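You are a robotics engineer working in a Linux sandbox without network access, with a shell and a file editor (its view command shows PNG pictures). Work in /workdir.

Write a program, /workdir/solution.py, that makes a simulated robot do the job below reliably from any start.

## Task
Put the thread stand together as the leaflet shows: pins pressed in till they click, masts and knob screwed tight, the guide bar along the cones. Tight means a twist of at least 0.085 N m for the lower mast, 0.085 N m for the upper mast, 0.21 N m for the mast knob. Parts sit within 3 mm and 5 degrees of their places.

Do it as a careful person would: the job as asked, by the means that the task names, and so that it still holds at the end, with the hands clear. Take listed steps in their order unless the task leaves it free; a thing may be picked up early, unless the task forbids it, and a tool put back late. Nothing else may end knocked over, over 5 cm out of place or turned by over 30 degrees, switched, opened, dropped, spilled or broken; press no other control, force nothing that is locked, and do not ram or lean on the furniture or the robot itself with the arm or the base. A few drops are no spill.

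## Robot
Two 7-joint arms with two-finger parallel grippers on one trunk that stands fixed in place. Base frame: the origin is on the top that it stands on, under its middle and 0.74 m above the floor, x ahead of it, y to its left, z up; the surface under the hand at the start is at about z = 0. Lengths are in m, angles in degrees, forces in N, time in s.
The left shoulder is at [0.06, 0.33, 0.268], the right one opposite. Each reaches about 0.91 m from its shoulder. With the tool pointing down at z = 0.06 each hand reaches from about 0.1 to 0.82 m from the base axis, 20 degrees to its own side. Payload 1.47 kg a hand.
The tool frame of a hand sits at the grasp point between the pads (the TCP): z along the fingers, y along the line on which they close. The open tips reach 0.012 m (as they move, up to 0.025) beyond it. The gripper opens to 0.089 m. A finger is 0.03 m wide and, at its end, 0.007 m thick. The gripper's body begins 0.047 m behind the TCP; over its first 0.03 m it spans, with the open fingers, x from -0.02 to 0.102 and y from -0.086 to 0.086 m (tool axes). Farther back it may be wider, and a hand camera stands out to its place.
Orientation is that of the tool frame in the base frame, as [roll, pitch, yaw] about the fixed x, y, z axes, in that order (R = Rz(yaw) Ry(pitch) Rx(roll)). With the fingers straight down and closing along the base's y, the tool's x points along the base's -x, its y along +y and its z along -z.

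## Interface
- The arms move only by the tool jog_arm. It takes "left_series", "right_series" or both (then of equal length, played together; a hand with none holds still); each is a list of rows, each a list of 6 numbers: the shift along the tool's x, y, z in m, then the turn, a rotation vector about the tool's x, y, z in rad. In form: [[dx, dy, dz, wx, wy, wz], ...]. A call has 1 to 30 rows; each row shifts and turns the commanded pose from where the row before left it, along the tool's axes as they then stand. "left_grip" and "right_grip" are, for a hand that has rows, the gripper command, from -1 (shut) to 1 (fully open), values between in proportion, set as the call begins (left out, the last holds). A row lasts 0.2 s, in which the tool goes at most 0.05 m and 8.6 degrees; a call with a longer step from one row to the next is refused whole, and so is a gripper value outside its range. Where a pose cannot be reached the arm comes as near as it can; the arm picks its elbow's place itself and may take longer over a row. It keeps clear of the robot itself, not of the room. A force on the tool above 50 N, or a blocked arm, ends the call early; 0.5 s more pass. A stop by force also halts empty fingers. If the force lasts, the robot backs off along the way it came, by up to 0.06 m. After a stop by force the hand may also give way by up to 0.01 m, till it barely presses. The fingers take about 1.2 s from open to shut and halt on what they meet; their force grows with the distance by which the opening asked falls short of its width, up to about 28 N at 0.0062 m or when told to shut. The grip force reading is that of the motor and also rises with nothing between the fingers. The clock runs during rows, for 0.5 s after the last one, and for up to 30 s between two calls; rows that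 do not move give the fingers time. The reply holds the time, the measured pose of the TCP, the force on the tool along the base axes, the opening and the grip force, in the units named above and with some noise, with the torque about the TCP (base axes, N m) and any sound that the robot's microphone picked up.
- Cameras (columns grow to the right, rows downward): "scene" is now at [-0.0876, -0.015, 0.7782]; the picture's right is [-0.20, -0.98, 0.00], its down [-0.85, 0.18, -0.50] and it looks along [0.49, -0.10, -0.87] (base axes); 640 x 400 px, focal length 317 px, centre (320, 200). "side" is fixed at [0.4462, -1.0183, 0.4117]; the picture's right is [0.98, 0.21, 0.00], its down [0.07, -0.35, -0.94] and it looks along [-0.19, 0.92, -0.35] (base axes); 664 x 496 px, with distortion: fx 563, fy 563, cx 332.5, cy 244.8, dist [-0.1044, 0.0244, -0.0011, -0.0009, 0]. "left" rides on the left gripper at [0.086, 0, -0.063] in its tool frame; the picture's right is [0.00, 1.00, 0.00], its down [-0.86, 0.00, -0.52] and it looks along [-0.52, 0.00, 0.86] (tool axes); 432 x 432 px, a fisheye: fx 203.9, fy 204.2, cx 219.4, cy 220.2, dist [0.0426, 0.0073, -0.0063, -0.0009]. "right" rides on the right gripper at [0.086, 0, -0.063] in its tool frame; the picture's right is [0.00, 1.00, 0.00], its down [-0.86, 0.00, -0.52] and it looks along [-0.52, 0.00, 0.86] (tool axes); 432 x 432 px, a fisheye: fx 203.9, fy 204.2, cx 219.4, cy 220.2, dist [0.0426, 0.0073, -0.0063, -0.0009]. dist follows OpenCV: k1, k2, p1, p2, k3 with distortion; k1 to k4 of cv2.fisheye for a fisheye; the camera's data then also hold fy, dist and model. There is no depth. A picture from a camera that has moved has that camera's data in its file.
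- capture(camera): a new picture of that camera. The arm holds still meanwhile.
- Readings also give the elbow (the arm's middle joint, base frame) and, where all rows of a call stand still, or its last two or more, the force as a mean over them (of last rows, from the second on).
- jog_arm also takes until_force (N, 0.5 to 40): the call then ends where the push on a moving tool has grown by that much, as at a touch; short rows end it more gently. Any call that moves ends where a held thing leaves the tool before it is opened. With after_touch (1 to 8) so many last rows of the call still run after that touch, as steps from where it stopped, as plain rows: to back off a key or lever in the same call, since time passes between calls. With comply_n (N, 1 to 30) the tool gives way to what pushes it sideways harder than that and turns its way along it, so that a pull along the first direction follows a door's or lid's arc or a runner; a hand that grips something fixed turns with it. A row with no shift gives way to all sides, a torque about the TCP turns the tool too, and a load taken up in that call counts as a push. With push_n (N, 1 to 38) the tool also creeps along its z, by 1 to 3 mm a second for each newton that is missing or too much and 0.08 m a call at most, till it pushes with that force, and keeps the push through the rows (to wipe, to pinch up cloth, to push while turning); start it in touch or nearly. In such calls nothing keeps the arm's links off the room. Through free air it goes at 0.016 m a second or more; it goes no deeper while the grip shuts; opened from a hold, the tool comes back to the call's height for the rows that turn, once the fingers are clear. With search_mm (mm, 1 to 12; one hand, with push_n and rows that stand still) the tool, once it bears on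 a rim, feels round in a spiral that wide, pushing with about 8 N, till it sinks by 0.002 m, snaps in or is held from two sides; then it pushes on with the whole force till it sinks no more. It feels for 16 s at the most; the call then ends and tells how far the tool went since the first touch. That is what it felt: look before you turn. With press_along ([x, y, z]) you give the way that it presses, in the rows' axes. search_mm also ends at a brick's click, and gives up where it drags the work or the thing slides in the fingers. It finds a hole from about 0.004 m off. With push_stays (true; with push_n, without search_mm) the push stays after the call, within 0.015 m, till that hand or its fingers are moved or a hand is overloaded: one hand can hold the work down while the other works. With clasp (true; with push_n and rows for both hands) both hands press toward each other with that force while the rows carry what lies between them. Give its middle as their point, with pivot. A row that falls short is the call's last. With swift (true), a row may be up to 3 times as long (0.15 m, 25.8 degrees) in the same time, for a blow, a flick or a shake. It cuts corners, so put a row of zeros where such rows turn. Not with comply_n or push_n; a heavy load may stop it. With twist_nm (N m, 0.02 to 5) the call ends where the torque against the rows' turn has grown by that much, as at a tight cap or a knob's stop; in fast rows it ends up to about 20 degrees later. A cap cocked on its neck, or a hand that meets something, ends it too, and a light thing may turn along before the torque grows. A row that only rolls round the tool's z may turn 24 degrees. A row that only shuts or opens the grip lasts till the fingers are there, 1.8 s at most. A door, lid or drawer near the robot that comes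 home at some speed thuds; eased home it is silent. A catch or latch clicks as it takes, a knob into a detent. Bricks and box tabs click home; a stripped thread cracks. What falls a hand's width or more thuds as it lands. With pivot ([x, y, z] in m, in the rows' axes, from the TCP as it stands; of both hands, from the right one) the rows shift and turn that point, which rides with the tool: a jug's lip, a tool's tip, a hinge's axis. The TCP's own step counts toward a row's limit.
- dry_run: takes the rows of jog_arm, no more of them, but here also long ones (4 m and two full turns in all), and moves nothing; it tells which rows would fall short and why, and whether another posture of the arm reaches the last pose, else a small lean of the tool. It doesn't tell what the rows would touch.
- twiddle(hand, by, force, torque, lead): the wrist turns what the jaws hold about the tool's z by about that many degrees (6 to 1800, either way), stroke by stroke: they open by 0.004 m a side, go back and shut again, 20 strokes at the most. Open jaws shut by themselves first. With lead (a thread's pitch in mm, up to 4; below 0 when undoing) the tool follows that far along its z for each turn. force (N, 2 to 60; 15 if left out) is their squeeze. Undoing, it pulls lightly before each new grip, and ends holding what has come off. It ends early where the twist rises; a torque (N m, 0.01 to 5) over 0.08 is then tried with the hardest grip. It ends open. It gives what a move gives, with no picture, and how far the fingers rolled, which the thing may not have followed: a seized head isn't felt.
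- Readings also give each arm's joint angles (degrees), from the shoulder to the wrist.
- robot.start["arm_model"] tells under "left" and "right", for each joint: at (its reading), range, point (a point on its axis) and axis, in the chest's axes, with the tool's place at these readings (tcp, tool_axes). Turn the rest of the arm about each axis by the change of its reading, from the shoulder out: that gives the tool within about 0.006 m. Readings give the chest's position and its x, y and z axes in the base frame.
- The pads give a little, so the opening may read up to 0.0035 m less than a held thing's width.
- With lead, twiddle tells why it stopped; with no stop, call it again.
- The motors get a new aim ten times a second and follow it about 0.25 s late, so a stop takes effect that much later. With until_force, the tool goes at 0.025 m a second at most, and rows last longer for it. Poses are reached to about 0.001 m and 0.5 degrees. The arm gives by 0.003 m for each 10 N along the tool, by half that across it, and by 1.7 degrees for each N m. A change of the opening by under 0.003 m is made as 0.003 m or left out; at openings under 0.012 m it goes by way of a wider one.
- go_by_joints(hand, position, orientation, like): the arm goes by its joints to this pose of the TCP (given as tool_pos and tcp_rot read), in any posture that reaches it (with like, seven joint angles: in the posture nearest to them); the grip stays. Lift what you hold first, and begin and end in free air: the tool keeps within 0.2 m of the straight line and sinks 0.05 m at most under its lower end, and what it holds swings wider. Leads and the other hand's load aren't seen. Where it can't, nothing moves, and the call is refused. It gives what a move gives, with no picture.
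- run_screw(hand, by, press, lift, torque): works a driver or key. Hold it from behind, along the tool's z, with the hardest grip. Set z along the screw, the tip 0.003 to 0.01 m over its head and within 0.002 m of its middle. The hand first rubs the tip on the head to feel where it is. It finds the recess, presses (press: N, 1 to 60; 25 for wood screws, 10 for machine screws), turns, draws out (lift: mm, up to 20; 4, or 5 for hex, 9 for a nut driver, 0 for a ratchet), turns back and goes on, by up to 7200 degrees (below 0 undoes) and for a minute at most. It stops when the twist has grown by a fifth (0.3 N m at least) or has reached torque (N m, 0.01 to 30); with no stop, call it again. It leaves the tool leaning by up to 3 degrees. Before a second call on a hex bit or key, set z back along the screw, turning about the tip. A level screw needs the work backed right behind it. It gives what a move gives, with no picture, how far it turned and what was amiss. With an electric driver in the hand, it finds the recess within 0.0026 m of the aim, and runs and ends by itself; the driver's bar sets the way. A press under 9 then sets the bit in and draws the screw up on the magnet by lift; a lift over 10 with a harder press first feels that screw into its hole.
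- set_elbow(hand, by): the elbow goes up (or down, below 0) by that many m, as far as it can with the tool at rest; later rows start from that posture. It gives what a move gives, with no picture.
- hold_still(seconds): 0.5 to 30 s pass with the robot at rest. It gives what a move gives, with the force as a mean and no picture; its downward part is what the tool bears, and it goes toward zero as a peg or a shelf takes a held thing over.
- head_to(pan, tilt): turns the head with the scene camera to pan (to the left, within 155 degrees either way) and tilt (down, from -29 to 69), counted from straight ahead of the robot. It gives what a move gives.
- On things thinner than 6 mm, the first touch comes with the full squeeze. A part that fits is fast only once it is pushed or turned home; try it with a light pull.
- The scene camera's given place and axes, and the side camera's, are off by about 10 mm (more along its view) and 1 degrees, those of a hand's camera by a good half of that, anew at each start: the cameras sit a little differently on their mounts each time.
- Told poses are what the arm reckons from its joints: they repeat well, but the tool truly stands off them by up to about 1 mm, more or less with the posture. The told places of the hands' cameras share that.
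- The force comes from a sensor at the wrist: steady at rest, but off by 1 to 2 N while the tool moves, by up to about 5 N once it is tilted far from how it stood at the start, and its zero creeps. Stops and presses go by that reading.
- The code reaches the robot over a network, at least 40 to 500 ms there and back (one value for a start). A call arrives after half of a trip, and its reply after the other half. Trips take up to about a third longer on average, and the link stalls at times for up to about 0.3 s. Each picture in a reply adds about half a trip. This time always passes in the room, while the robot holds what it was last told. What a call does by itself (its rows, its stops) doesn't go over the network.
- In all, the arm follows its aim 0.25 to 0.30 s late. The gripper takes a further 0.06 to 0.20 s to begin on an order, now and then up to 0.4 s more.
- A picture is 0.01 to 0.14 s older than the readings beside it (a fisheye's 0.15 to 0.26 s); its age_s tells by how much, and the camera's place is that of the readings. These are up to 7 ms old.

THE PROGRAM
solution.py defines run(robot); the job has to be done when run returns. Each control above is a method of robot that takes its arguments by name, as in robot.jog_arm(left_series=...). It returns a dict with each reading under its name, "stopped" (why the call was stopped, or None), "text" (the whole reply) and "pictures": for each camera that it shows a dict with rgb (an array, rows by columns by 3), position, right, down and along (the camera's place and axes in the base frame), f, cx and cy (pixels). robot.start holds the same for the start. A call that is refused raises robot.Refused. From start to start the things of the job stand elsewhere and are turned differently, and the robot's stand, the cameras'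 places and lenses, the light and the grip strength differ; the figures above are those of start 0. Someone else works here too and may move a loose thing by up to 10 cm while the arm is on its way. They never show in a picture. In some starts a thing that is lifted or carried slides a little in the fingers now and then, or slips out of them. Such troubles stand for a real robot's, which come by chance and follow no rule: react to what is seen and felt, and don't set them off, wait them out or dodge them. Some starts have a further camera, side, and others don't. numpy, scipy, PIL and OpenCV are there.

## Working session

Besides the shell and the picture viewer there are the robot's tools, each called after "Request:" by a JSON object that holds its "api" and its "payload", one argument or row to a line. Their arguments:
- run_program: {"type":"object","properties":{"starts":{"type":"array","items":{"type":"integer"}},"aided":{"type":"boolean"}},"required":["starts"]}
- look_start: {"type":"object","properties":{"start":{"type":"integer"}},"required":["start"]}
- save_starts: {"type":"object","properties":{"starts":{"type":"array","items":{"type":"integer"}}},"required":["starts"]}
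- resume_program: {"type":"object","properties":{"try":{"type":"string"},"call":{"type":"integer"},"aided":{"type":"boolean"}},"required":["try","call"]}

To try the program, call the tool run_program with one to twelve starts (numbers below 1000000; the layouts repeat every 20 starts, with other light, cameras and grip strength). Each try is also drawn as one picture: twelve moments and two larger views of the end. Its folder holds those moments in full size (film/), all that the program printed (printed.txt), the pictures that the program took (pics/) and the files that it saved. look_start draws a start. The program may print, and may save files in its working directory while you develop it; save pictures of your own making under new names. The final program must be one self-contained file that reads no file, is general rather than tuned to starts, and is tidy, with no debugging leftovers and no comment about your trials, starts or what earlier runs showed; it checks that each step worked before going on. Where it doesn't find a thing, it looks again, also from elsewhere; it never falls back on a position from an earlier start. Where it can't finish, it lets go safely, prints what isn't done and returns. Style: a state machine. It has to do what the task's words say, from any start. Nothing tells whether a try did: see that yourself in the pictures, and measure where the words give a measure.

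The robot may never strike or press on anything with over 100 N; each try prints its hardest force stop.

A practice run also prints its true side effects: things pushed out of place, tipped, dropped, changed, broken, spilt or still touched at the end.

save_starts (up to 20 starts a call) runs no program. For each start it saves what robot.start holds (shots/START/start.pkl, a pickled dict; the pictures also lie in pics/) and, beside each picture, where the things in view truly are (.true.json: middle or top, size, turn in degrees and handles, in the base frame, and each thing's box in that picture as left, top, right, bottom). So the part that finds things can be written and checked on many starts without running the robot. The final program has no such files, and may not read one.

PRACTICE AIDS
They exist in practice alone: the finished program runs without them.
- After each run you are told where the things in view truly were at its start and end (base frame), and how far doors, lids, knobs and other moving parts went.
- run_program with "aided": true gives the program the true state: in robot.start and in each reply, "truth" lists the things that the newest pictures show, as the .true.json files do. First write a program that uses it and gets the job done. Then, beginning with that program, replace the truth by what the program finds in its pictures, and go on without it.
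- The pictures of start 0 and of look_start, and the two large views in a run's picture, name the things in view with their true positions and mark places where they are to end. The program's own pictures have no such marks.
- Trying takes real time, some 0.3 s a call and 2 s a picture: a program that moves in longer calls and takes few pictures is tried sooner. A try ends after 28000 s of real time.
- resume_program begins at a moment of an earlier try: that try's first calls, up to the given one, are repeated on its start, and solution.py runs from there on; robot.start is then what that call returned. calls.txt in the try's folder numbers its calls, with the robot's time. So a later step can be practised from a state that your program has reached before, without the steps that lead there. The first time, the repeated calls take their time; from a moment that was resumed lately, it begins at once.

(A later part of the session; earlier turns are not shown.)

```bash
cd /workdir && ls -la . src dev && wc -l src/*.py dev/spy.py solution.py && cat dev/build.sh && cat dev/cfg.py
```

```text
.:
total 116
drwxr-xr-x  9 agent agent  4096 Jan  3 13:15 .
drwxr-xr-x 22 root  root   4096 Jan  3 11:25 ..
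drwxr-xr-x  2 agent agent  4096 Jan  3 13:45 __pycache__
drwxr-xr-x  2 agent agent  4096 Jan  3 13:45 dev
drwxr-xr-x  2 agent agent  4096 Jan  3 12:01 pics
drwxr-xr-x 25 agent agent  4096 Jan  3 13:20 runs
drwxr-xr-x 22 agent agent  4096 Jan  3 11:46 shots
-rw-r--r--  1 agent agent 69686 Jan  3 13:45 solution.py
drwxr-xr-x  2 agent agent  4096 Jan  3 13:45 src
drwxr-xr-x  3 agent agent  4096 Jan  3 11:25 start0

dev:
total 56
drwxr-xr-x 2 agent agent 4096 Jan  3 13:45 .
drwxr-xr-x 9 agent agent 4096 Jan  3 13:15 ..
-rw-r--r-- 1 agent agent 2186 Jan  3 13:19 arm0.py
-rwxr-xr-x 1 agent agent  254 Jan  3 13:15 build.sh
-rw-r--r-- 1 agent agent 6245 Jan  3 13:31 cal.pkl
-rw-r--r-- 1 agent agent  667 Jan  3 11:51 cam.py
-rw-r--r-- 1 agent agent   37 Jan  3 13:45 cfg.py
-rw-r--r-- 1 agent agent 2008 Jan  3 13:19 exp_collect.py
-rw-r--r-- 1 agent agent 3120 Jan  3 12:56 lib0.py
-rw-r--r-- 1 agent agent 2058 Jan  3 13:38 load.py
-rw-r--r-- 1 agent agent  488 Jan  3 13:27 mont.py
-rw-r--r-- 1 agent agent 5327 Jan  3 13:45 spy.py

src:
total 96
drwxr-xr-x 2 agent agent  4096 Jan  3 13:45 .
drwxr-xr-x 9 agent agent  4096 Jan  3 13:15 ..
-rw-r--r-- 1 agent agent   690 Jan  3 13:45 00_head.py
-rw-r--r-- 1 agent agent  2178 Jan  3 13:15 10_geometry.py
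-rw-r--r-- 1 agent agent  1748 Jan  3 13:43 15_solids.py
-rw-r--r-- 1 agent agent  6422 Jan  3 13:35 20_view.py
-rw-r--r-- 1 agent agent  3653 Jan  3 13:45 25_base.py
-rw-r--r-- 1 agent agent  4838 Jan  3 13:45 30_parts.py
-rw-r--r-- 1 agent agent  8983 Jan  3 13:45 35_find.py
-rw-r--r-- 1 agent agent  6816 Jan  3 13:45 40_arm.py
-rw-r--r-- 1 agent agent  6969 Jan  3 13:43 45_plan.py
-rw-r--r-- 1 agent agent  9170 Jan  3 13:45 50_cell.py
-rw-r--r-- 1 agent agent 12870 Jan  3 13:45 60_job.py
    18 src/00_head.py
    84 src/10_geometry.py
    43 src/15_solids.py
   138 src/20_view.py
    78 src/25_base.py
   126 src/30_parts.py
   169 src/35_find.py
   150 src/40_arm.py
   136 src/45_plan.py
   172 src/50_cell.py
   274 src/60_job.py
    71 dev/spy.py
  1481 solution.py
  2940 total
#!/bin/bash
cd /workdir
python3 - "$@" <<'P'
import glob,sys
fs=sorted(glob.glob('src/*.py'))+sys.argv[1:]
open('solution.py','w').write('\n\n\n'.join(open(f).read().strip('\n') for f in fs)+'\n')
P
python3 -m py_compile solution.py && wc -l solution.py
_CFG.update(stop_after='lower mast')
```

```bash
cd /workdir && cat src/00_head.py src/10_geometry.py src/15_solids.py src/20_view.py src/25_base.py
```

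```text
"""Puts the thread stand together in the order of its leaflet.

The hand cameras are first calibrated on the stand's base.  A state machine
then takes each part through FIND, PICK, (RIGHT,) FIT and CHECK.  Parts are
located by fitting their outlines to the pictures; every move is checked
against what is known to stand on the table.  Lengths are in metres and
angles in degrees; a pose is a 4 x 4 matrix in the robot's base frame.
"""
import heapq
import itertools
from dataclasses import dataclass
from enum import Enum, auto
from functools import cache, cached_property

import cv2
import numpy as np
from scipy.optimize import least_squares
from scipy.spatial.transform import Rotation
# ---------------------------------------------------------------- geometry

X, Y, Z = np.eye(3)
DOWN = np.diag([1.0, -1.0, -1.0])  # fingers down, hand camera on the +x side


def unit(v):
    return v / (np.linalg.norm(v, axis=-1, keepdims=True) + 1e-12)


def wrap(angle):
    return (angle + 180.0) % 360.0 - 180.0


def bearing(v):
    return float(np.degrees(np.arctan2(v[1], v[0])))


def heading(angle):
    return np.array([np.cos(np.radians(angle)), np.sin(np.radians(angle)), 0.0])


def flat(v):
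    return np.array([v[0], v[1], 0.0])


def gap(a, b):
    """Level distance between two points."""
    return float(np.hypot(a[0] - b[0], a[1] - b[1]))


def between(a, b):
    """Angle between two directions."""
    return float(np.degrees(np.arccos(np.clip(unit(a) @ unit(b), -1.0, 1.0))))


def turn(axis, angle):
    return Rotation.from_rotvec(unit(np.asarray(axis, float)) * np.radians(angle)).as_matrix()


def swing(a, b):
    """The smallest rotation that takes direction a to direction b."""
    axis = np.cross(a, b)
    if np.linalg.norm(axis) < 1e-9:
        axis = np.cross(a, X if abs(a[0]) < 0.9 else Y)
    return turn(axis, between(a, b))


def frame(position=(0.0, 0.0, 0.0), rotation=np.eye(3)):
    pose = np.eye(4)
    pose[:3, :3], pose[:3, 3] = rotation, position
    return pose


def twisted(vector):
    """The pose given by a shift and a rotation vector."""
    return frame(vector[:3], Rotation.from_rotvec(vector[3:]).as_matrix())


def shifted(pose, shift):
    return frame(pose[:3, 3] + shift, pose[:3, :3])


def apply(pose, points):
    return np.asarray(points, float) @ pose[:3, :3].T + pose[:3, 3]


def inverse(pose):
    return frame(-pose[:3, :3].T @ pose[:3, 3], pose[:3, :3].T)


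def tool_rotation(yaw, along=-Z):
    """The tool pointing `along`, its camera on the side given by yaw."""
    return swing(-Z, along) @ turn(Z, yaw) @ DOWN


def tool_yaw(rotation):
    return bearing((swing(rotation[:, 2], -Z) @ rotation)[:, 0])


def step_between(a, b):
    """The jog row that leads from tool pose a to tool pose b."""
    step = inverse(a) @ b
    return np.r_[step[:3, 3], Rotation.from_matrix(step[:3, :3]).as_rotvec()]
def beyond(excess):
    """Signed distance from how far points lie outside each pair of faces."""
    return np.linalg.norm(np.maximum(excess, 0.0), axis=-1) + np.minimum(excess.max(axis=-1), 0.0)


class Drum:
    """A convex solid turned round an upright axis, given by (height, width) pairs in mm."""

    RING = np.array([heading(angle) for angle in range(0, 360, 10)])

    def __init__(self, *profile, at=(0.0, 0.0)):
        self.z, self.r = np.array(profile).T / [[1000.0], [2000.0]]
        self.at = flat(at)
        self.corners = self.rings(self.z)

    def rings(self, heights):
        return np.vstack([self.at + self.RING * np.interp(z, self.z, self.r) + Z * z for z in heights])

    def skin(self, step):
        """Points all over the side."""
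        return self.rings(np.union1d(self.z, np.arange(self.z[0], self.z[-1], step)))

    def distance(self, p):
        radial = np.hypot(p[..., 0] - self.at[0], p[..., 1] - self.at[1]) - np.interp(p[..., 2], self.z, self.r)
        axial = np.maximum(self.z[0] - p[..., 2], p[..., 2] - self.z[-1])
        return beyond(np.stack([radial, axial], axis=-1))


class Box:
    """A block between two bounds on each axis, given in mm."""

    def __init__(self, x, y, z):
        self.bounds = np.sort([x, y, z]) / 1000.0
        self.corners = np.array(list(itertools.product(*self.bounds)))

    def distance(self, p):
        return beyond(np.abs(p - self.bounds.mean(axis=1)) - np.ptp(self.bounds, axis=1) / 2)

    def skin(self, step):
        """Points all over the faces."""
        axes = [np.linspace(a, b, int(np.ceil((b - a) / step)) + 1) for a, b in self.bounds]
        points = np.array(list(itertools.product(*axes)))
        return points[self.distance(points) > -1e-6]
# ---------------------------------------------------------------- pictures

class View:
    """A picture and the camera that took it, corrected by `mount` and `tint`."""

    def __init__(self, picture, mount=np.eye(4), tint=1.0):
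        axes = np.column_stack([picture[key] for key in ("right", "down", "along")])
        self.told = frame(picture["position"], Rotation.from_matrix(axes).as_matrix())
        self.focal = np.array([picture["f"], picture.get("fy", picture["f"])])
        self.middle = np.array([picture["cx"], picture["cy"]])
        self.fisheye = picture["dist"] if picture.get("model") == "fisheye" else None
        self.raw = cv2.GaussianBlur(picture["rgb"].astype(np.float32), (0, 0), 0.7)
        self.clear = np.zeros(self.raw.shape[:2], np.float32)
        self.clear[3:-3, 3:-3] = 1.0
        if self.fisheye is not None:
            rows, columns = np.indices(self.clear.shape)
            self.clear *= np.hypot(columns - self.middle[0], rows - self.middle[1]) < 1.13 * self.focal[0]
        self.correct(mount, tint)

    def correct(self, mount, tint):
        self.pose = self.told @ mount
        self.eye = self.pose[:3, 3]
        self.rgb = (self.raw * tint).astype(np.float32)
        red, green, blue = np.log(self.rgb + 6.0).transpose(2, 0, 1)
        self.warmth, self.yellowness, self.light = red - green, green - blue, (red + green) / 2
        self.colours = self.rgb @ np.array([[1, 0, 0.2], [-1, 1, 0.2], [0, -1, 0.1]], np.float32)
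        self.maps = {}

    def bend(self, angle):
        return angle * np.polyval([*self.fisheye[::-1], 1.0], angle ** 2)

    def project(self, points, pose=None):
        p = apply(inverse(self.pose if pose is None else pose), points)
        if self.fisheye is None:
            return self.middle + self.focal * p[..., :2] / np.maximum(p[..., 2:], 1e-6)
        off = np.linalg.norm(p[..., :2], axis=-1, keepdims=True) + 1e-12
        angle = np.minimum(np.arctan2(off, p[..., 2:]), 1.5)
        return self.middle + self.focal * p[..., :2] * self.bend(angle) / off

    def rays(self, pixels):
        p = (np.asarray(pixels, float) - self.middle) / self.focal
        off = np.linalg.norm(p, axis=-1, keepdims=True) + 1e-12
        if self.fisheye is None:
            angle = np.arctan(off)
        else:
            angles = np.linspace(0.0, 1.45, 200)
            angle = np.interp(off, self.bend(angles), angles)
        return np.concatenate([p / off * np.sin(angle), np.cos(angle)], axis=-1) @ self.pose[:3, :3].T

    def on_level(self, pixels, z):
        rays = self.rays(pixels)
        return self.eye + rays * (z - self.eye[2]) / np.minimum(rays[..., 2:], -1e-3)

    def shows(self, points):
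        return sample(self.clear, self.project(points)) > 0.99

    def blank(self, points):
        """Marks the picture as hidden within the hull of these points."""
        hull = cv2.convexHull(self.project(points).round().astype(np.int32))
        cv2.fillConvexPoly(self.clear, hull, 0.0)
        cv2.polylines(self.clear, [hull], True, 0.0, 5)


def sample(image, pixels):
    """Reads an image between its pixels; zero outside of it."""
    listed = pixels.reshape(-1, 2).astype(np.float32)
    width = 1024
    padded = np.vstack([listed, np.zeros((width - len(listed) % width, 2), np.float32)])
    values = cv2.remap(image, padded.reshape(-1, width, 2), None, cv2.INTER_LINEAR)
    return values.reshape(len(padded), -1)[:len(listed)].reshape(pixels.shape[:-1] + image.shape[2:])


def rim(corners, eye, spacing=0.015):
    """Points on the outline of a convex solid seen from `eye`, and the way the outline runs."""
    rays = (corners - eye) @ swing(Z, corners.mean(axis=0) - eye)
    seen = rays[:, :2] / np.maximum(rays[:, 2:], 1e-4)
    order = cv2.convexHull((seen * 1000).astype(np.float32), returnPoints=False)[:, 0]
    loop = corners[np.r_[order, order[0]]]
    run = np.r_[0.0, np.cumsum(np.linalg.norm(np.diff(unit(loop - eye), axis=0), axis=1))]
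    stops = np.linspace(0.0, run[-1], max(12, int(run[-1] / spacing)), endpoint=False)

    def at(shift):
        return np.column_stack([np.interp((stops + shift) % run[-1], run, c) for c in loop.T])

    return at(0.0), unit(at(0.002) - at(-0.002))


def normals(view, points, tangents):
    """Picture points of an outline and the unit steps that lead out of it."""
    pixels = view.project(points)
    along = unit(view.project(points + 1e-4 * tangents) - pixels)
    return pixels, np.stack([along[..., 1], -along[..., 0]], axis=-1)


@dataclass
class Trace:
    """Where a picture shows the edges that belong to some points of a model."""
    view: View
    points: np.ndarray
    found: np.ndarray
    outward: np.ndarray
    weight: np.ndarray

    def misfit(self, pose, camera=None, swell=0.0):
        pixels = self.view.project(apply(pose, self.points), camera)
        return (np.sum((pixels - self.found) * self.outward, axis=1) + swell) * self.weight


def trace(view, image, pose, points, tangents, reach, full):
    """Seeks the steepest fall of `image` within `reach` pixels across an outline.

    A fall of `full` per pixel gets the whole weight; in a colour image any change counts.
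    """
    pixels, outward = normals(view, apply(pose, points), tangents @ pose[:3, :3].T)
    steps = np.arange(-reach - 1.0, reach + 1.01, 0.5)
    line = pixels[:, None] + steps[:, None] * outward[:, None]
    profile = sample(image, line)
    fall = profile[:, :-2] - profile[:, 2:]
    if fall.ndim == 3:
        fall = np.linalg.norm(fall, axis=2)
    steps = steps[1:-1]
    peak = np.argmax(fall * np.exp(-0.5 * (steps / reach) ** 2), axis=1)
    height = fall[np.arange(len(fall)), peak]
    mass = np.maximum(fall - 0.5 * height[:, None], 0.0) * (np.abs(steps - steps[peak, None]) <= 1.5) + 1e-9
    offset = mass @ steps / mass.sum(axis=1)
    weight = np.clip(height / full, 0.0, 1.0) * (sample(view.clear, line).min(axis=1) > 0.99)
    return Trace(view, points, pixels + offset[:, None] * outward, outward, weight)


def solve(misfit, start, spread):
    """Robust fit of parameters that are expected within `spread` of zero."""
    spread = np.asarray(spread, float)

    def terms(scaled):
        pixels = misfit(scaled * spread)
        return np.r_[np.sign(pixels) * np.sqrt(np.log1p((pixels / 0.6) ** 2)), 2.0 * scaled]

    return least_squares(terms, start / spread, method="lm", diff_step=None, xtol=1e-4, ftol=1e-4).x * spread
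# ---------------------------------------------------------------- the stand's base
# Its frame has x along the long side, to the left, and y from the stud to the holes.

BASE = Box((-125, 125), (-75, 75), (0, 20))
BASE_TOP = 0.020
HOLES = np.array([[x, 0.035, BASE_TOP] for x in (0.085, 0.0, -0.085)])
STUD = np.array([0.0, -0.045, BASE_TOP])
RING = np.array([-0.082, -0.040, BASE_TOP])
BORE = Drum((0, 8.5))
BASE_COLOUR = np.array([0.887, 1.0, 0.819])


def level_pose(x, y, yaw, z=0.0):
    return frame((x, y, z), turn(Z, yaw))


def spot_base(view):
    """The base's pose from a view of the whole table, or None."""
    cell = 0.003
    grid = np.stack(np.meshgrid(np.arange(-0.1, 0.8, cell), np.arange(-0.7, 0.7, cell), [BASE_TOP]), -1)[:, :, 0]
    pixels = view.project(grid)
    green = (sample(view.warmth, pixels) < -0.01) & (sample(view.yellowness, pixels) > 0.08)
    green = cv2.morphologyEx(green.astype(np.uint8), cv2.MORPH_OPEN, np.ones((5, 5)))
    for contour in cv2.findContours(green, cv2.RETR_EXTERNAL, cv2.CHAIN_APPROX_SIMPLE)[0]:
        centre, size, angle = cv2.minAreaRect(contour)
        filled = cv2.contourArea(contour) > 0.8 * size[0] * size[1]
        if filled and np.allclose(np.sort(size) * cell, (0.15, 0.25), atol=0.025):
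            x, y = grid[0, 0, :2] + cell * np.array(centre)
            return level_pose(x, y, (angle + 90.0 * (size[0] < size[1])) % 180.0)
    return None


def trace_sides(view, base, reach):
    points, tangents = rim(BASE.corners, apply(inverse(base), view.eye), 0.03)
    upper = points[:, 2] > BASE_TOP - 1e-4
    return trace(view, view.rgb[..., 1] - view.rgb[..., 0], base, points[upper], tangents[upper], reach, 8.0)


def trace_holes(view, base, reach):
    rims = [rim(BORE.corners + hole, apply(inverse(base), view.eye), 0.008) for hole in HOLES]
    return trace(view, -view.light, base, *map(np.vstack, zip(*rims)), reach, 0.1)


def calibrate(views, base):
    """Fits the base's pose and a hand camera's mount to views of the base; also gives the share that fits."""
    spread = [0.03, 0.03, 0.1] + [0.01] * 3 + [0.02] * 3 + [1.0]
    guess, start = np.zeros(10), base

    def poses(v):
        return start @ twisted([v[0], v[1], 0, 0, 0, v[2]]), twisted(v[3:9])

    for reach, holes in ((40, False), (20, False), (10, False), (5, False), (3, True), (2, True)):
        if holes and reach == 3:
            half_turn = frame(rotation=turn(Z, 180))
            sharp = [sum(trace_holes(v, pose, 2).weight.sum() for v in views) for pose in (base, base @ half_turn)]
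            start = base = base @ half_turn if sharp[1] > sharp[0] else base
            guess[:3] = 0.0
        sides = [trace_sides(view, base, reach) for view in views]
        bores = [trace_holes(view, base, reach) for view in views if holes]

        def misfit(v):
            pose, mount = poses(v)
            return np.concatenate([t.misfit(pose, t.view.told @ mount, v[9]) for t in sides]
                                  + [t.misfit(pose, t.view.told @ mount) for t in bores]) * min(1.0, 3.0 / reach)

        guess = solve(misfit, guess, spread)
        base, mount = poses(guess)
        for view in views:
            view.correct(mount, 1.0)
    errors = misfit(guess)
    return base, mount, float(np.mean(np.abs(errors[errors != 0]) < 1.0))


def colour_cast(views, base):
    """The channel gains that give the base its proper green."""
    face = apply(base, Box((-100, 100), (-50, 50), (20, 20)).skin(0.01))
    colours = np.vstack([sample(view.raw, view.project(face[view.shows(face)])) for view in views]) + 1.0
    return BASE_COLOUR / np.median(colours / colours[:, 1:2], axis=0)
```

```bash
cd /workdir && cat src/30_parts.py src/35_find.py src/40_arm.py
```

```text
# ---------------------------------------------------------------- the parts and their looks

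def ramp(value, none, full):
    return np.clip((value - none) / (full - none), 0.0, 1.0)


def usual(image, size, scale):
    """The median of each pixel's surroundings."""
    return cv2.medianBlur(np.clip(image * scale + 20, 0, 255).astype(np.uint8), size) / scale - 20 / scale


def white(view):
    return (ramp(view.yellowness, 0.28, 0.14) * ramp(view.warmth, -0.09, -0.04) * ramp(view.warmth, 0.35, 0.25)
            * ramp(view.light, 4.1, 4.6))


def steel(view):
    """Bare metal mirrors its surroundings, only duller or greyer."""
    duller = usual(view.light, 61, 40.0) - view.light
    greyer = usual(view.yellowness, 61, 200.0) - view.yellowness
    plain = ramp(view.yellowness, 0.85, 0.65) * ramp(view.yellowness, -0.2, -0.1) * ramp(view.warmth, 0.55, 0.4)
    return np.maximum(ramp(duller, 0.02, 0.2), ramp(greyer, 0.04, 0.16)) * plain * ramp(duller, 1.4, 1.0)


def black(view):
    dark = ramp(usual(view.light, 121, 40.0) - view.light, 0.25, 0.7)
    return dark * ramp(view.yellowness, 0.5, 0.3) * ramp(np.abs(view.warmth - 0.12), 0.35, 0.2)


def crimson(view):
    return ramp(view.warmth, 0.35, 0.7) * ramp(view.yellowness, 0.12, 0.0) * ramp(view.warmth, 1.6, 1.4)


def red(view):
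    return ramp(view.warmth, 0.6, 1.2) * ramp(view.yellowness, -0.1, -0.02)


def yellow(view):
    return ramp(view.yellowness - 3 * view.warmth, 0.05, 0.35) * ramp(view.yellowness, 0.5, 0.8)


def blue(view):
    return ramp(view.yellowness, -0.05, -0.3) * ramp(view.warmth, 0.05, -0.1)


def brass(view):
    return ramp(view.yellowness - 1.5 * view.warmth, 0.15, 0.4) * ramp(view.warmth, 0.22, 0.33)


@dataclass
class Spot:
    """A disc on a thing, in mm, within which a channel of the picture is lower than round it."""
    z: float
    width: float
    x: float = 0.0
    side: int = 1
    channel: str = "light"


@dataclass(eq=False)
class Kind:
    """A sort of thing.  Its frame has z along its axis and the origin under its foot."""
    name: str
    colour: callable
    body: tuple  # solids that have this colour
    trim: tuple = ()  # its other solids
    spots: tuple = ()
    tilts: tuple = (0, 90)  # of its axis, in the ways it can rest
    levels: tuple = (0.0, 0.008)  # heights at which it may stand upright
    round: bool = True

    def __post_init__(self):
        self.solids = self.body + self.trim
        self.corners = np.vstack([solid.corners for solid in self.solids])
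        self.middle = (self.corners.min(axis=0) + self.corners.max(axis=0)) / 2
        self.size = float(np.linalg.norm(self.corners - self.middle, axis=1).max())

    @cached_property
    def skin(self):
        return np.vstack([solid.skin(0.003) for solid in self.solids])


def cone_kind(colour):
    return Kind(f"{colour.__name__} cone", colour, (Drum((10, 51), (13, 55.5), (86, 40.5), (91, 27)),),
                (Drum((0, 47), (10, 45)), Drum((91, 27.5), (99, 26))),
                spots=(Spot(99, 19), Spot(0, 40, side=-1)), tilts=(0, 60, 95))


PIN = Kind("pin", steel, (Drum((0, 8), (80, 8), (85, 3)), Drum((12, 16), (14, 16))),
           spots=(Spot(14, 16, channel="yellowness"),), levels=(0.010,))
HOLDER = Kind("holder", white, (Drum((0, 49), (4, 49)), Drum((4, 41), (35.5, 34.5))),
              spots=(Spot(35.5, 9), Spot(0, 9, side=-1)), tilts=(0, 102, 180))
CUSHION = Kind("pincushion", crimson, (Drum((21, 37), (27, 38.5), (33, 32), (36.5, 20), (38, 6)),),
               (Drum((0, 35.5), (21, 35.5)),))
LOWER_MAST = Kind("lower mast", steel, (Drum((0, 16), (100, 16)), Drum((100, 6), (118, 6))),
                  spots=(Spot(100, 16, channel="yellowness"),))
UPPER_MAST = Kind("upper mast", brass, (Drum((0, 16), (85, 16)),), (Drum((85, 6), (103, 6)),))
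CONES = tuple(map(cone_kind, (red, yellow, blue)))
BAR = Kind("guide bar", white, (Box((-105, 105), (-10, 10), (0, 8)),),
           spots=tuple(Spot(8, 6, x=x) for x in (-90, -30, 0, 30, 90)), tilts=(0,), levels=(0.0, 0.008, 0.018), round=False)
KNOB = Kind("knob", black, (Drum((0, 18), (6, 18)), Drum((6, 30), (18, 30), (20, 20), (21, 6))), tilts=(0, 85, 180))
LEAFLET = Kind("leaflet", white, (Box((-210, 210), (-0.5, 0.5), (0, 300)),), tilts=(30,), round=False)


@dataclass(eq=False)
class Thing:
    kind: Kind
    pose: np.ndarray
    score: float = 0.0
    views: tuple = ()  # those it was found in

    @property
    def centre(self):
        return apply(self.pose, self.kind.middle)

    @property
    def tilt(self):
        return between(self.pose[:3, 2], Z)

    @property
    def bottom(self):
        return float(apply(self.pose, self.kind.corners)[:, 2].min())

    def distance(self, points):
        local = apply(inverse(self.pose), points)
        return np.min([solid.distance(local) for solid in self.kind.solids], axis=0)
# ---------------------------------------------------------------- finding things

def likeness(view, kind):
    if kind.colour not in view.maps:
        view.maps[kind.colour] = kind.colour(view).astype(np.float32)
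    return view.maps[kind.colour]


def outline(thing, view):
    """The thing's visible edges in its own frame: points, tangents, and which bound its colour."""
    kind, eye = thing.kind, apply(inverse(thing.pose), view.eye)
    march = np.linspace(-0.06, 0.06, 81)
    edges = []
    for solid in kind.solids:
        points, tangents = rim(solid.corners, eye)
        rays = points[:, None] + march[:, None] * unit(eye - points)[:, None]
        free = np.ones(len(points), bool)
        for other in set(kind.solids) - {solid}:
            alike = solid in kind.body and other in kind.body
            free &= other.distance(rays[:, alike | (march >= 0)]).min(axis=1) > 2e-4
        edges.append((points[free], tangents[free], np.full(free.sum(), solid in kind.body)))
    return tuple(map(np.concatenate, zip(*edges)))


def facing_spots(thing, view):
    """For each spot that faces the camera: the image in which it stands out, and its rim."""
    eye = apply(inverse(thing.pose), view.eye)
    for spot in thing.kind.spots:
        disc = Drum((spot.z, spot.width)).corners + X * spot.x / 1000
        if spot.side * unit(eye - disc[0])[2] > 0.4:
            yield -getattr(view, spot.channel), *rim(disc, eye)


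def agreement(thing, view):
    """How well a view bears out a thing, from 0 to 1, and the share of it that is in sight."""
    def across(image, points, tangents, reach):
        pixels, outward = normals(view, apply(thing.pose, points), tangents @ thing.pose[:3, :3].T)
        seen = sample(view.clear, pixels + 3 * outward) * sample(view.clear, pixels - 3 * outward) > 0.99
        sideways = outward[:, ::-1] * [1, -1]
        return [sample(image, pixels + step) for step in
                (-reach * outward, reach * outward, -reach * sideways, reach * sideways)] + [seen]

    points, tangents, coloured = outline(thing, view)
    inner, outer, before, behind, seen = across(view.colours, points, tangents, 1.5)
    if seen.mean() < 0.3 or not (seen & coloured).any():
        return 0.0, 0.0
    change = np.linalg.norm(inner - outer, axis=1) - np.linalg.norm(before - behind, axis=1)
    marks = [ramp(change / (inner[:, 2] + outer[:, 2] + 1.0), 0.0, 0.12)[seen].mean()]
    inner, outer = across(likeness(view, thing.kind), points, tangents, 2.2)[:2]
    marks.append((inner * (1.0 - 0.7 * outer))[seen & coloured].mean())
    spots = [across(*spot, 1.5) for spot in facing_spots(thing, view)]
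    spots = [ramp(inner - outer, 0.0, 0.1)[shown].mean() for inner, outer, _, _, shown in spots if shown.any()]
    if spots:
        marks.append(0.2 + 0.8 * np.mean(spots))
    return float(np.prod(marks) ** (1 / len(marks))), float(seen.mean())


def rate(thing, views):
    scores, shares = np.array([agreement(thing, view) for view in views]).T
    nearness = np.array([1 / np.linalg.norm(view.eye - thing.centre) for view in views])
    thing.score = float(np.average(scores, weights=shares * nearness ** 2) if shares.any() else 0.0)
    return thing


def refine(thing, views, spread, axes=np.eye(3), reaches=(8, 4, 2, 2)):
    """Fits a thing's outline to the views; `spread` is its freedom along and about `axes`."""
    start, centre = thing.pose, thing.centre
    about = frame(centre, axes)
    spread = np.r_[spread[:3], np.radians(spread[3:]), 1.0] + 1e-6
    guess = np.zeros(7)
    thing = Thing(thing.kind, start, views=tuple(views))

    def posed(v):
        return about @ twisted(v[:6]) @ inverse(about) @ start

    for reach in reaches:
        traces = []
        for view in (view for view in views if view.shows(apply(thing.pose, thing.kind.corners)).any()):
            points, tangents, coloured = outline(thing, view)
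            if reach > 4:
                image = likeness(view, thing.kind)
                traces.append(trace(view, image, thing.pose, points[coloured], tangents[coloured], reach, 0.2))
            else:
                traces.append(trace(view, view.colours, thing.pose, points, tangents, reach, 5.0))
                traces += [trace(view, image, thing.pose, *edge, reach, 0.05) for image, *edge in facing_spots(thing, view)]
        if not traces:
            break
        guess = solve(lambda v: np.concatenate([t.misfit(posed(v), swell=v[6]) for t in traces]) * min(1, 3 / reach),
                      guess, spread)
        thing.pose = posed(guess)
    return rate(thing, views)


def hunches(kind, views, centre, reach, rotations, level, cell):
    """Rough poses round a spot of the table at which the views show a patch of the kind's colour."""
    grid = np.stack(np.meshgrid(*[np.arange(c - reach, c + reach, cell) for c in centre[:2]], [0.0]), -1)[:, :, 0]
    layers, found = {}, []

    def layer(offset):
        z = round(offset[2] / 0.01)
        if z not in layers:
            total, weight = 0.0, 1.0
            for view in views:
                pixels = view.project(grid + Z * z * 0.01)
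                share = sample(view.clear, pixels) / np.sum((grid - view.eye) ** 2, axis=-1)
                total, weight = total + share * sample(likeness(view, kind), pixels), weight + share
            layers[z] = (total / weight).astype(np.float32)
        return cv2.warpAffine(layers[z], np.c_[np.eye(2), -offset[:2] / cell], grid.shape[1::-1])

    body = np.vstack([solid.corners for solid in kind.body])
    for rotation in rotations:
        pose = frame(-rotation @ kind.middle, rotation)
        pose[2, 3] += level - Thing(kind, pose).bottom
        corners = apply(pose, body)
        points, tangents = rim(corners, 10 * Z, kind.size / 60)
        outward = np.cross(Z, tangents)
        core = np.linspace(body.min(axis=0), body.max(axis=0), 12)[1:-1] * (Z if kind.round else X + Z)
        inner = np.vstack([points[::2] - 0.004 * outward[::2], apply(pose, core)])
        votes = np.mean([layer(p) for p in inner], axis=0) - np.mean([layer(p) for p in points + 0.007 * outward], axis=0)
        peaks = (votes == cv2.dilate(votes, np.ones((7, 7)))) & (votes > 0.08)
        found += [Thing(kind, shifted(pose, p), float(vote)) for p, vote in zip(grid[peaks], votes[peaks])]
    return sorted(found, key=lambda thing: -thing.score)


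def distinct(things, distance, angle=181.0):
    """Drops things that nearly repeat a better one."""
    kept = []
    for thing in sorted(things, key=lambda t: -t.score):
        if not any(gap(thing.centre, other.centre) < distance
                   and between(thing.pose[:3, 2], other.pose[:3, 2]) < angle for other in kept):
            kept.append(thing)
    return kept


def settle(thing, views, reaches=(4, 2, 2)):
    """Fits a loose thing, and sets it quite upright on its support if it is nearly so."""
    kind = thing.kind
    give = 1.0 if kind.colour in (steel, brass) and thing.tilt < 30 or not kind.round else 12.0
    thing = refine(thing, views, [0.006, 0.006, 0.005, give, give, 10.0], reaches=reaches)
    if thing.tilt > (5.0 if kind.size > 0.03 else 9.0):
        return thing
    pose = frame(thing.pose[:3, 3], swing(thing.pose[:3, 2], Z) @ thing.pose[:3, :3])
    pose[:2, 3] += (thing.centre - Thing(kind, pose).centre)[:2]
    level = min((*kind.levels, BASE_TOP), key=lambda z: abs(z - pose[2, 3]))
    if abs(level - pose[2, 3]) < 0.004:
        pose[2, 3] = level
    return refine(Thing(kind, pose), views, [0.003, 0.003, 0, 0, 0, 3.0 * (not kind.round)], reaches=(2, 2))


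def search(kind, views, centre, reach, level, tilts, free):
    """Things of a kind round a spot, the likeliest first; `free` tells where one could be."""
    found, thin = [], kind.colour in (steel, brass)
    for tilt in tilts:
        yaws = [0] if kind.round and tilt % 180 == 0 else range(0, 360 if kind.round else 180, 6 if thin or kind is BAR else 15)
        rough = hunches(kind, views, centre, reach, [turn(Z, yaw) @ turn(X, tilt) for yaw in yaws], level,
                        0.002 if thin and not tilt else 0.004)
        for thing in distinct(list(filter(free, rough[:400])), 0.012 if thin else 0.02, 40)[:16 if thin else 6]:
            found.append(settle(thing, views, (4, 2, 2) if thin else (8, 4, 2, 2)))
    for thing in found:
        thing.score -= 0.06 * (thing.tilt > 25) + 20 * max(0.0, -thing.bottom - 0.004)
    return distinct(list(filter(free, found)), 0.025)


def spot_leaflet(view, base):
    """The leaflet behind the base, from a view of the whole table, or None."""
    rotations = [base[:3, :3] @ turn(Z, yaw) @ turn(X, 30) for yaw in range(-30, 31, 5)]
    rough = distinct(hunches(LEAFLET, [view], apply(base, -0.28 * Y), 0.3, rotations, 0.0, 0.008), 0.02)
    fitted = [refine(thing, [view], [0.02, 0.02, 0, 0, 0, 4], reaches=(12, 8, 6, 6)) for thing in rough[:8]]
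    return max((thing for thing in fitted if thing.score > 0.5), key=lambda thing: thing.score, default=None)
# ---------------------------------------------------------------- the arms

OPEN = 0.089
STILL = np.zeros(6)
HOUSING = (Box((-22, 22), (-50, 50), (-80, -47)), Box((-32, 32), (-54, 54), (-115, -80)),
           Box((-39, 39), (-50, 50), (-180, -115)), Box((-55, 55), (-55, 55), (-260, -180)),
           Box((72, 112), (-16, 16), (-100, -58)), Box((36, 80), (-7, 7), (-130, -90)))


class Setback(Exception):
    """Something did not go as planned."""


def tip_reach(opening):
    """How far the finger tips lie beyond the TCP."""
    return float(np.sqrt(0.055 ** 2 - (opening / 2 - 0.009) ** 2) - 0.030)


def fingers(opening):
    half, tip = opening * 500, tip_reach(opening) * 1000
    return [Box(x, (side * (half + inner), side * (half + outer)), (tip - back, tip - front))
            for side in (-1, 1) for x, inner, outer, front, back in
            (((-16, 16), 0, 7, 0, 18), ((-16, 16), 0, 14, 18, 37), ((-16, 16), 5, 34, 37, 66), ((-8, 8), 10, 41, 66, 100))]


@cache
def hull_points(opening_mm):
    """Points all over the gripper and the wrist, in the tool frame."""
    return np.vstack([box.skin(0.009) for box in fingers(opening_mm / 1000)]
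                     + [box.skin(step) for box, step in zip(HOUSING, (0.011, 0.02, 0.03, 0.04, 0.016, 0.02))])


def gripper_points(opening):
    return hull_points(round(opening * 1000))


class Arm:
    """One arm with its gripper and hand camera."""

    def __init__(self, robot, name, readings):
        self.robot, self.name, self.readings = robot, name, readings
        model = robot.start["arm_model"][name]
        self.foot = flat(model["point"][0])
        self.sense = np.sign(model["axis"][6][2])
        self.side = np.sign(self.foot[1])
        self.mount, self.tint, self.base = np.eye(4), 1.0, None

    def reading(self, key):
        return self.readings[f"{self.name}_{key}"]

    @property
    def pose(self):
        return frame(self.reading("tool_pos"), Rotation.from_euler("xyz", self.reading("tcp_rot"), True).as_matrix())

    @property
    def opening(self):
        return float(np.clip(self.reading("grip_width"), 0.0, OPEN))

    def facing(self, position, roll):
        """A pose with the fingers down and the camera turned by `roll` from pointing away from the arm's foot."""
        return frame(position, tool_rotation(bearing(position - self.foot) + roll))

    def roll(self, pose):
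        return wrap(tool_yaw(pose[:3, :3]) - bearing(pose[:3, 3] - self.foot))

    def route(self, goals, shift=0.04, angle=7.5, start=None):
        """Poses through the goals that go round the arm's foot and never wind the wrist past its stop."""
        poses = [self.pose if start is None else start]
        wrist = self.sense * self.reading("joint angles")[6] if start is None else 0.0
        roll = wrist + wrap(self.roll(poses[0]) - wrist)
        for goal in goals:
            start = poses[-1]
            a, b = start[:3, 3] - self.foot, goal[:3, 3] - self.foot
            change = self.roll(goal) - roll
            if abs(wrap(change)) < 30:
                change = wrap(change)
            yaw, turned = bearing(a) + roll, change + wrap(bearing(b) - bearing(a))
            least = min(0.24, gap(a, 0 * Z), gap(b, 0 * Z))
            count = max(1.0, np.linalg.norm(b - a) / shift, np.hypot(turned, between(start[:3, 2], goal[:3, 2])) / angle)
            for t in np.linspace(0, 1, int(np.ceil(count)) + 1)[1:]:
                p = a + t * (b - a)
                p[:2] *= max(1.0, least / gap(p, 0 * Z))
                along = unit(start[:3, 2] + t * (goal[:3, 2] - start[:3, 2]))
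                poses.append(frame(self.foot + p, tool_rotation(yaw + t * turned, along)))
            roll += change
        return poses

    def reaches(self, goals):
        for coarseness in (1, 2, 4):
            poses = self.route(goals, 0.08 * coarseness, 25 * coarseness)
            if len(poses) <= 31:
                break
        rows = [step_between(a, b).tolist() for a, b in zip(poses, poses[1:])]
        try:
            return "fall short" not in self.robot.dry_run(**{f"{self.name}_series": rows})["text"]
        except self.robot.Refused:
            return False

    def jog(self, rows, opening=None, **options):
        options[f"{self.name}_series"] = [row.tolist() for row in rows]
        if opening is not None:
            options[f"{self.name}_grip"] = float(np.clip(2 * opening / OPEN - 1, -1, 1))
        reply = self.robot.jog_arm(**options)
        self.readings.update(reply)
        if reply["stopped"]:
            raise Setback(reply["stopped"])
        return reply

    def move(self, *goals, opening=None, rest=0):
        """Goes through the goals, then stands still for `rest` rows."""
        for _ in range(3):
            poses, rows = self.route(goals), []
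            for a, b in zip(poses, poses[1:]):
                parts = int(np.linalg.norm(b[:3, 3] - a[:3, 3]) / 0.049)
                for left in range(parts + 1, 0, -1):
                    rows.append(step_between(a, b) / left)
                    a = a @ twisted(rows[-1])
            rows += [STILL] * rest
            for first in range(0, len(rows), 30):
                self.jog(rows[first:first + 30], opening)
                opening = None
            miss, goals = step_between(self.pose, goals[-1]), goals[-1:]
            if np.linalg.norm(miss[:3]) > 0.02 or np.linalg.norm(miss[3:]) > 0.1:
                break
            if np.linalg.norm(miss[:3]) < 0.002 and np.linalg.norm(miss[3:]) < 0.02:
                return
        raise Setback(f"the {self.name} arm fell short")

    def feel(self, goal, force):
        """Creeps to the goal unless it meets something; returns the distance left."""
        whole = step_between(self.pose, goal)
        length = max(float(np.linalg.norm(whole[:3])), 1e-4)
        marks = np.r_[np.arange(0, length - 0.014, max(0.005, length / 20)), np.arange(max(0, length - 0.012), length, 0.002), length]
        start = self.pose
        poses = [start @ twisted(whole * mark / length) for mark in marks]
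        self.jog([step_between(a, b) for a, b in zip(poses, poses[1:])], until_force=force)
        return float(np.linalg.norm(step_between(self.pose, goal)[:3]))

    def seek(self, radius_mm, force):
        """Feels round for the hole under what it holds and pushes that down."""
        return self.jog([STILL] * 5, search_mm=radius_mm, push_n=force, press_along=(-Z @ self.pose[:3, :3]).tolist())

    def grip(self, opening):
        self.jog([STILL], opening)

    def look(self):
        view = View(self.robot.capture(camera=self.name)["pictures"][self.name], self.mount, self.tint)
        for box in fingers(self.opening) + [HOUSING[0], Box((-22, 22), (-70, 70), (-80, -50))]:
            view.blank(apply(self.pose, box.skin(0.02)))
        return view
```

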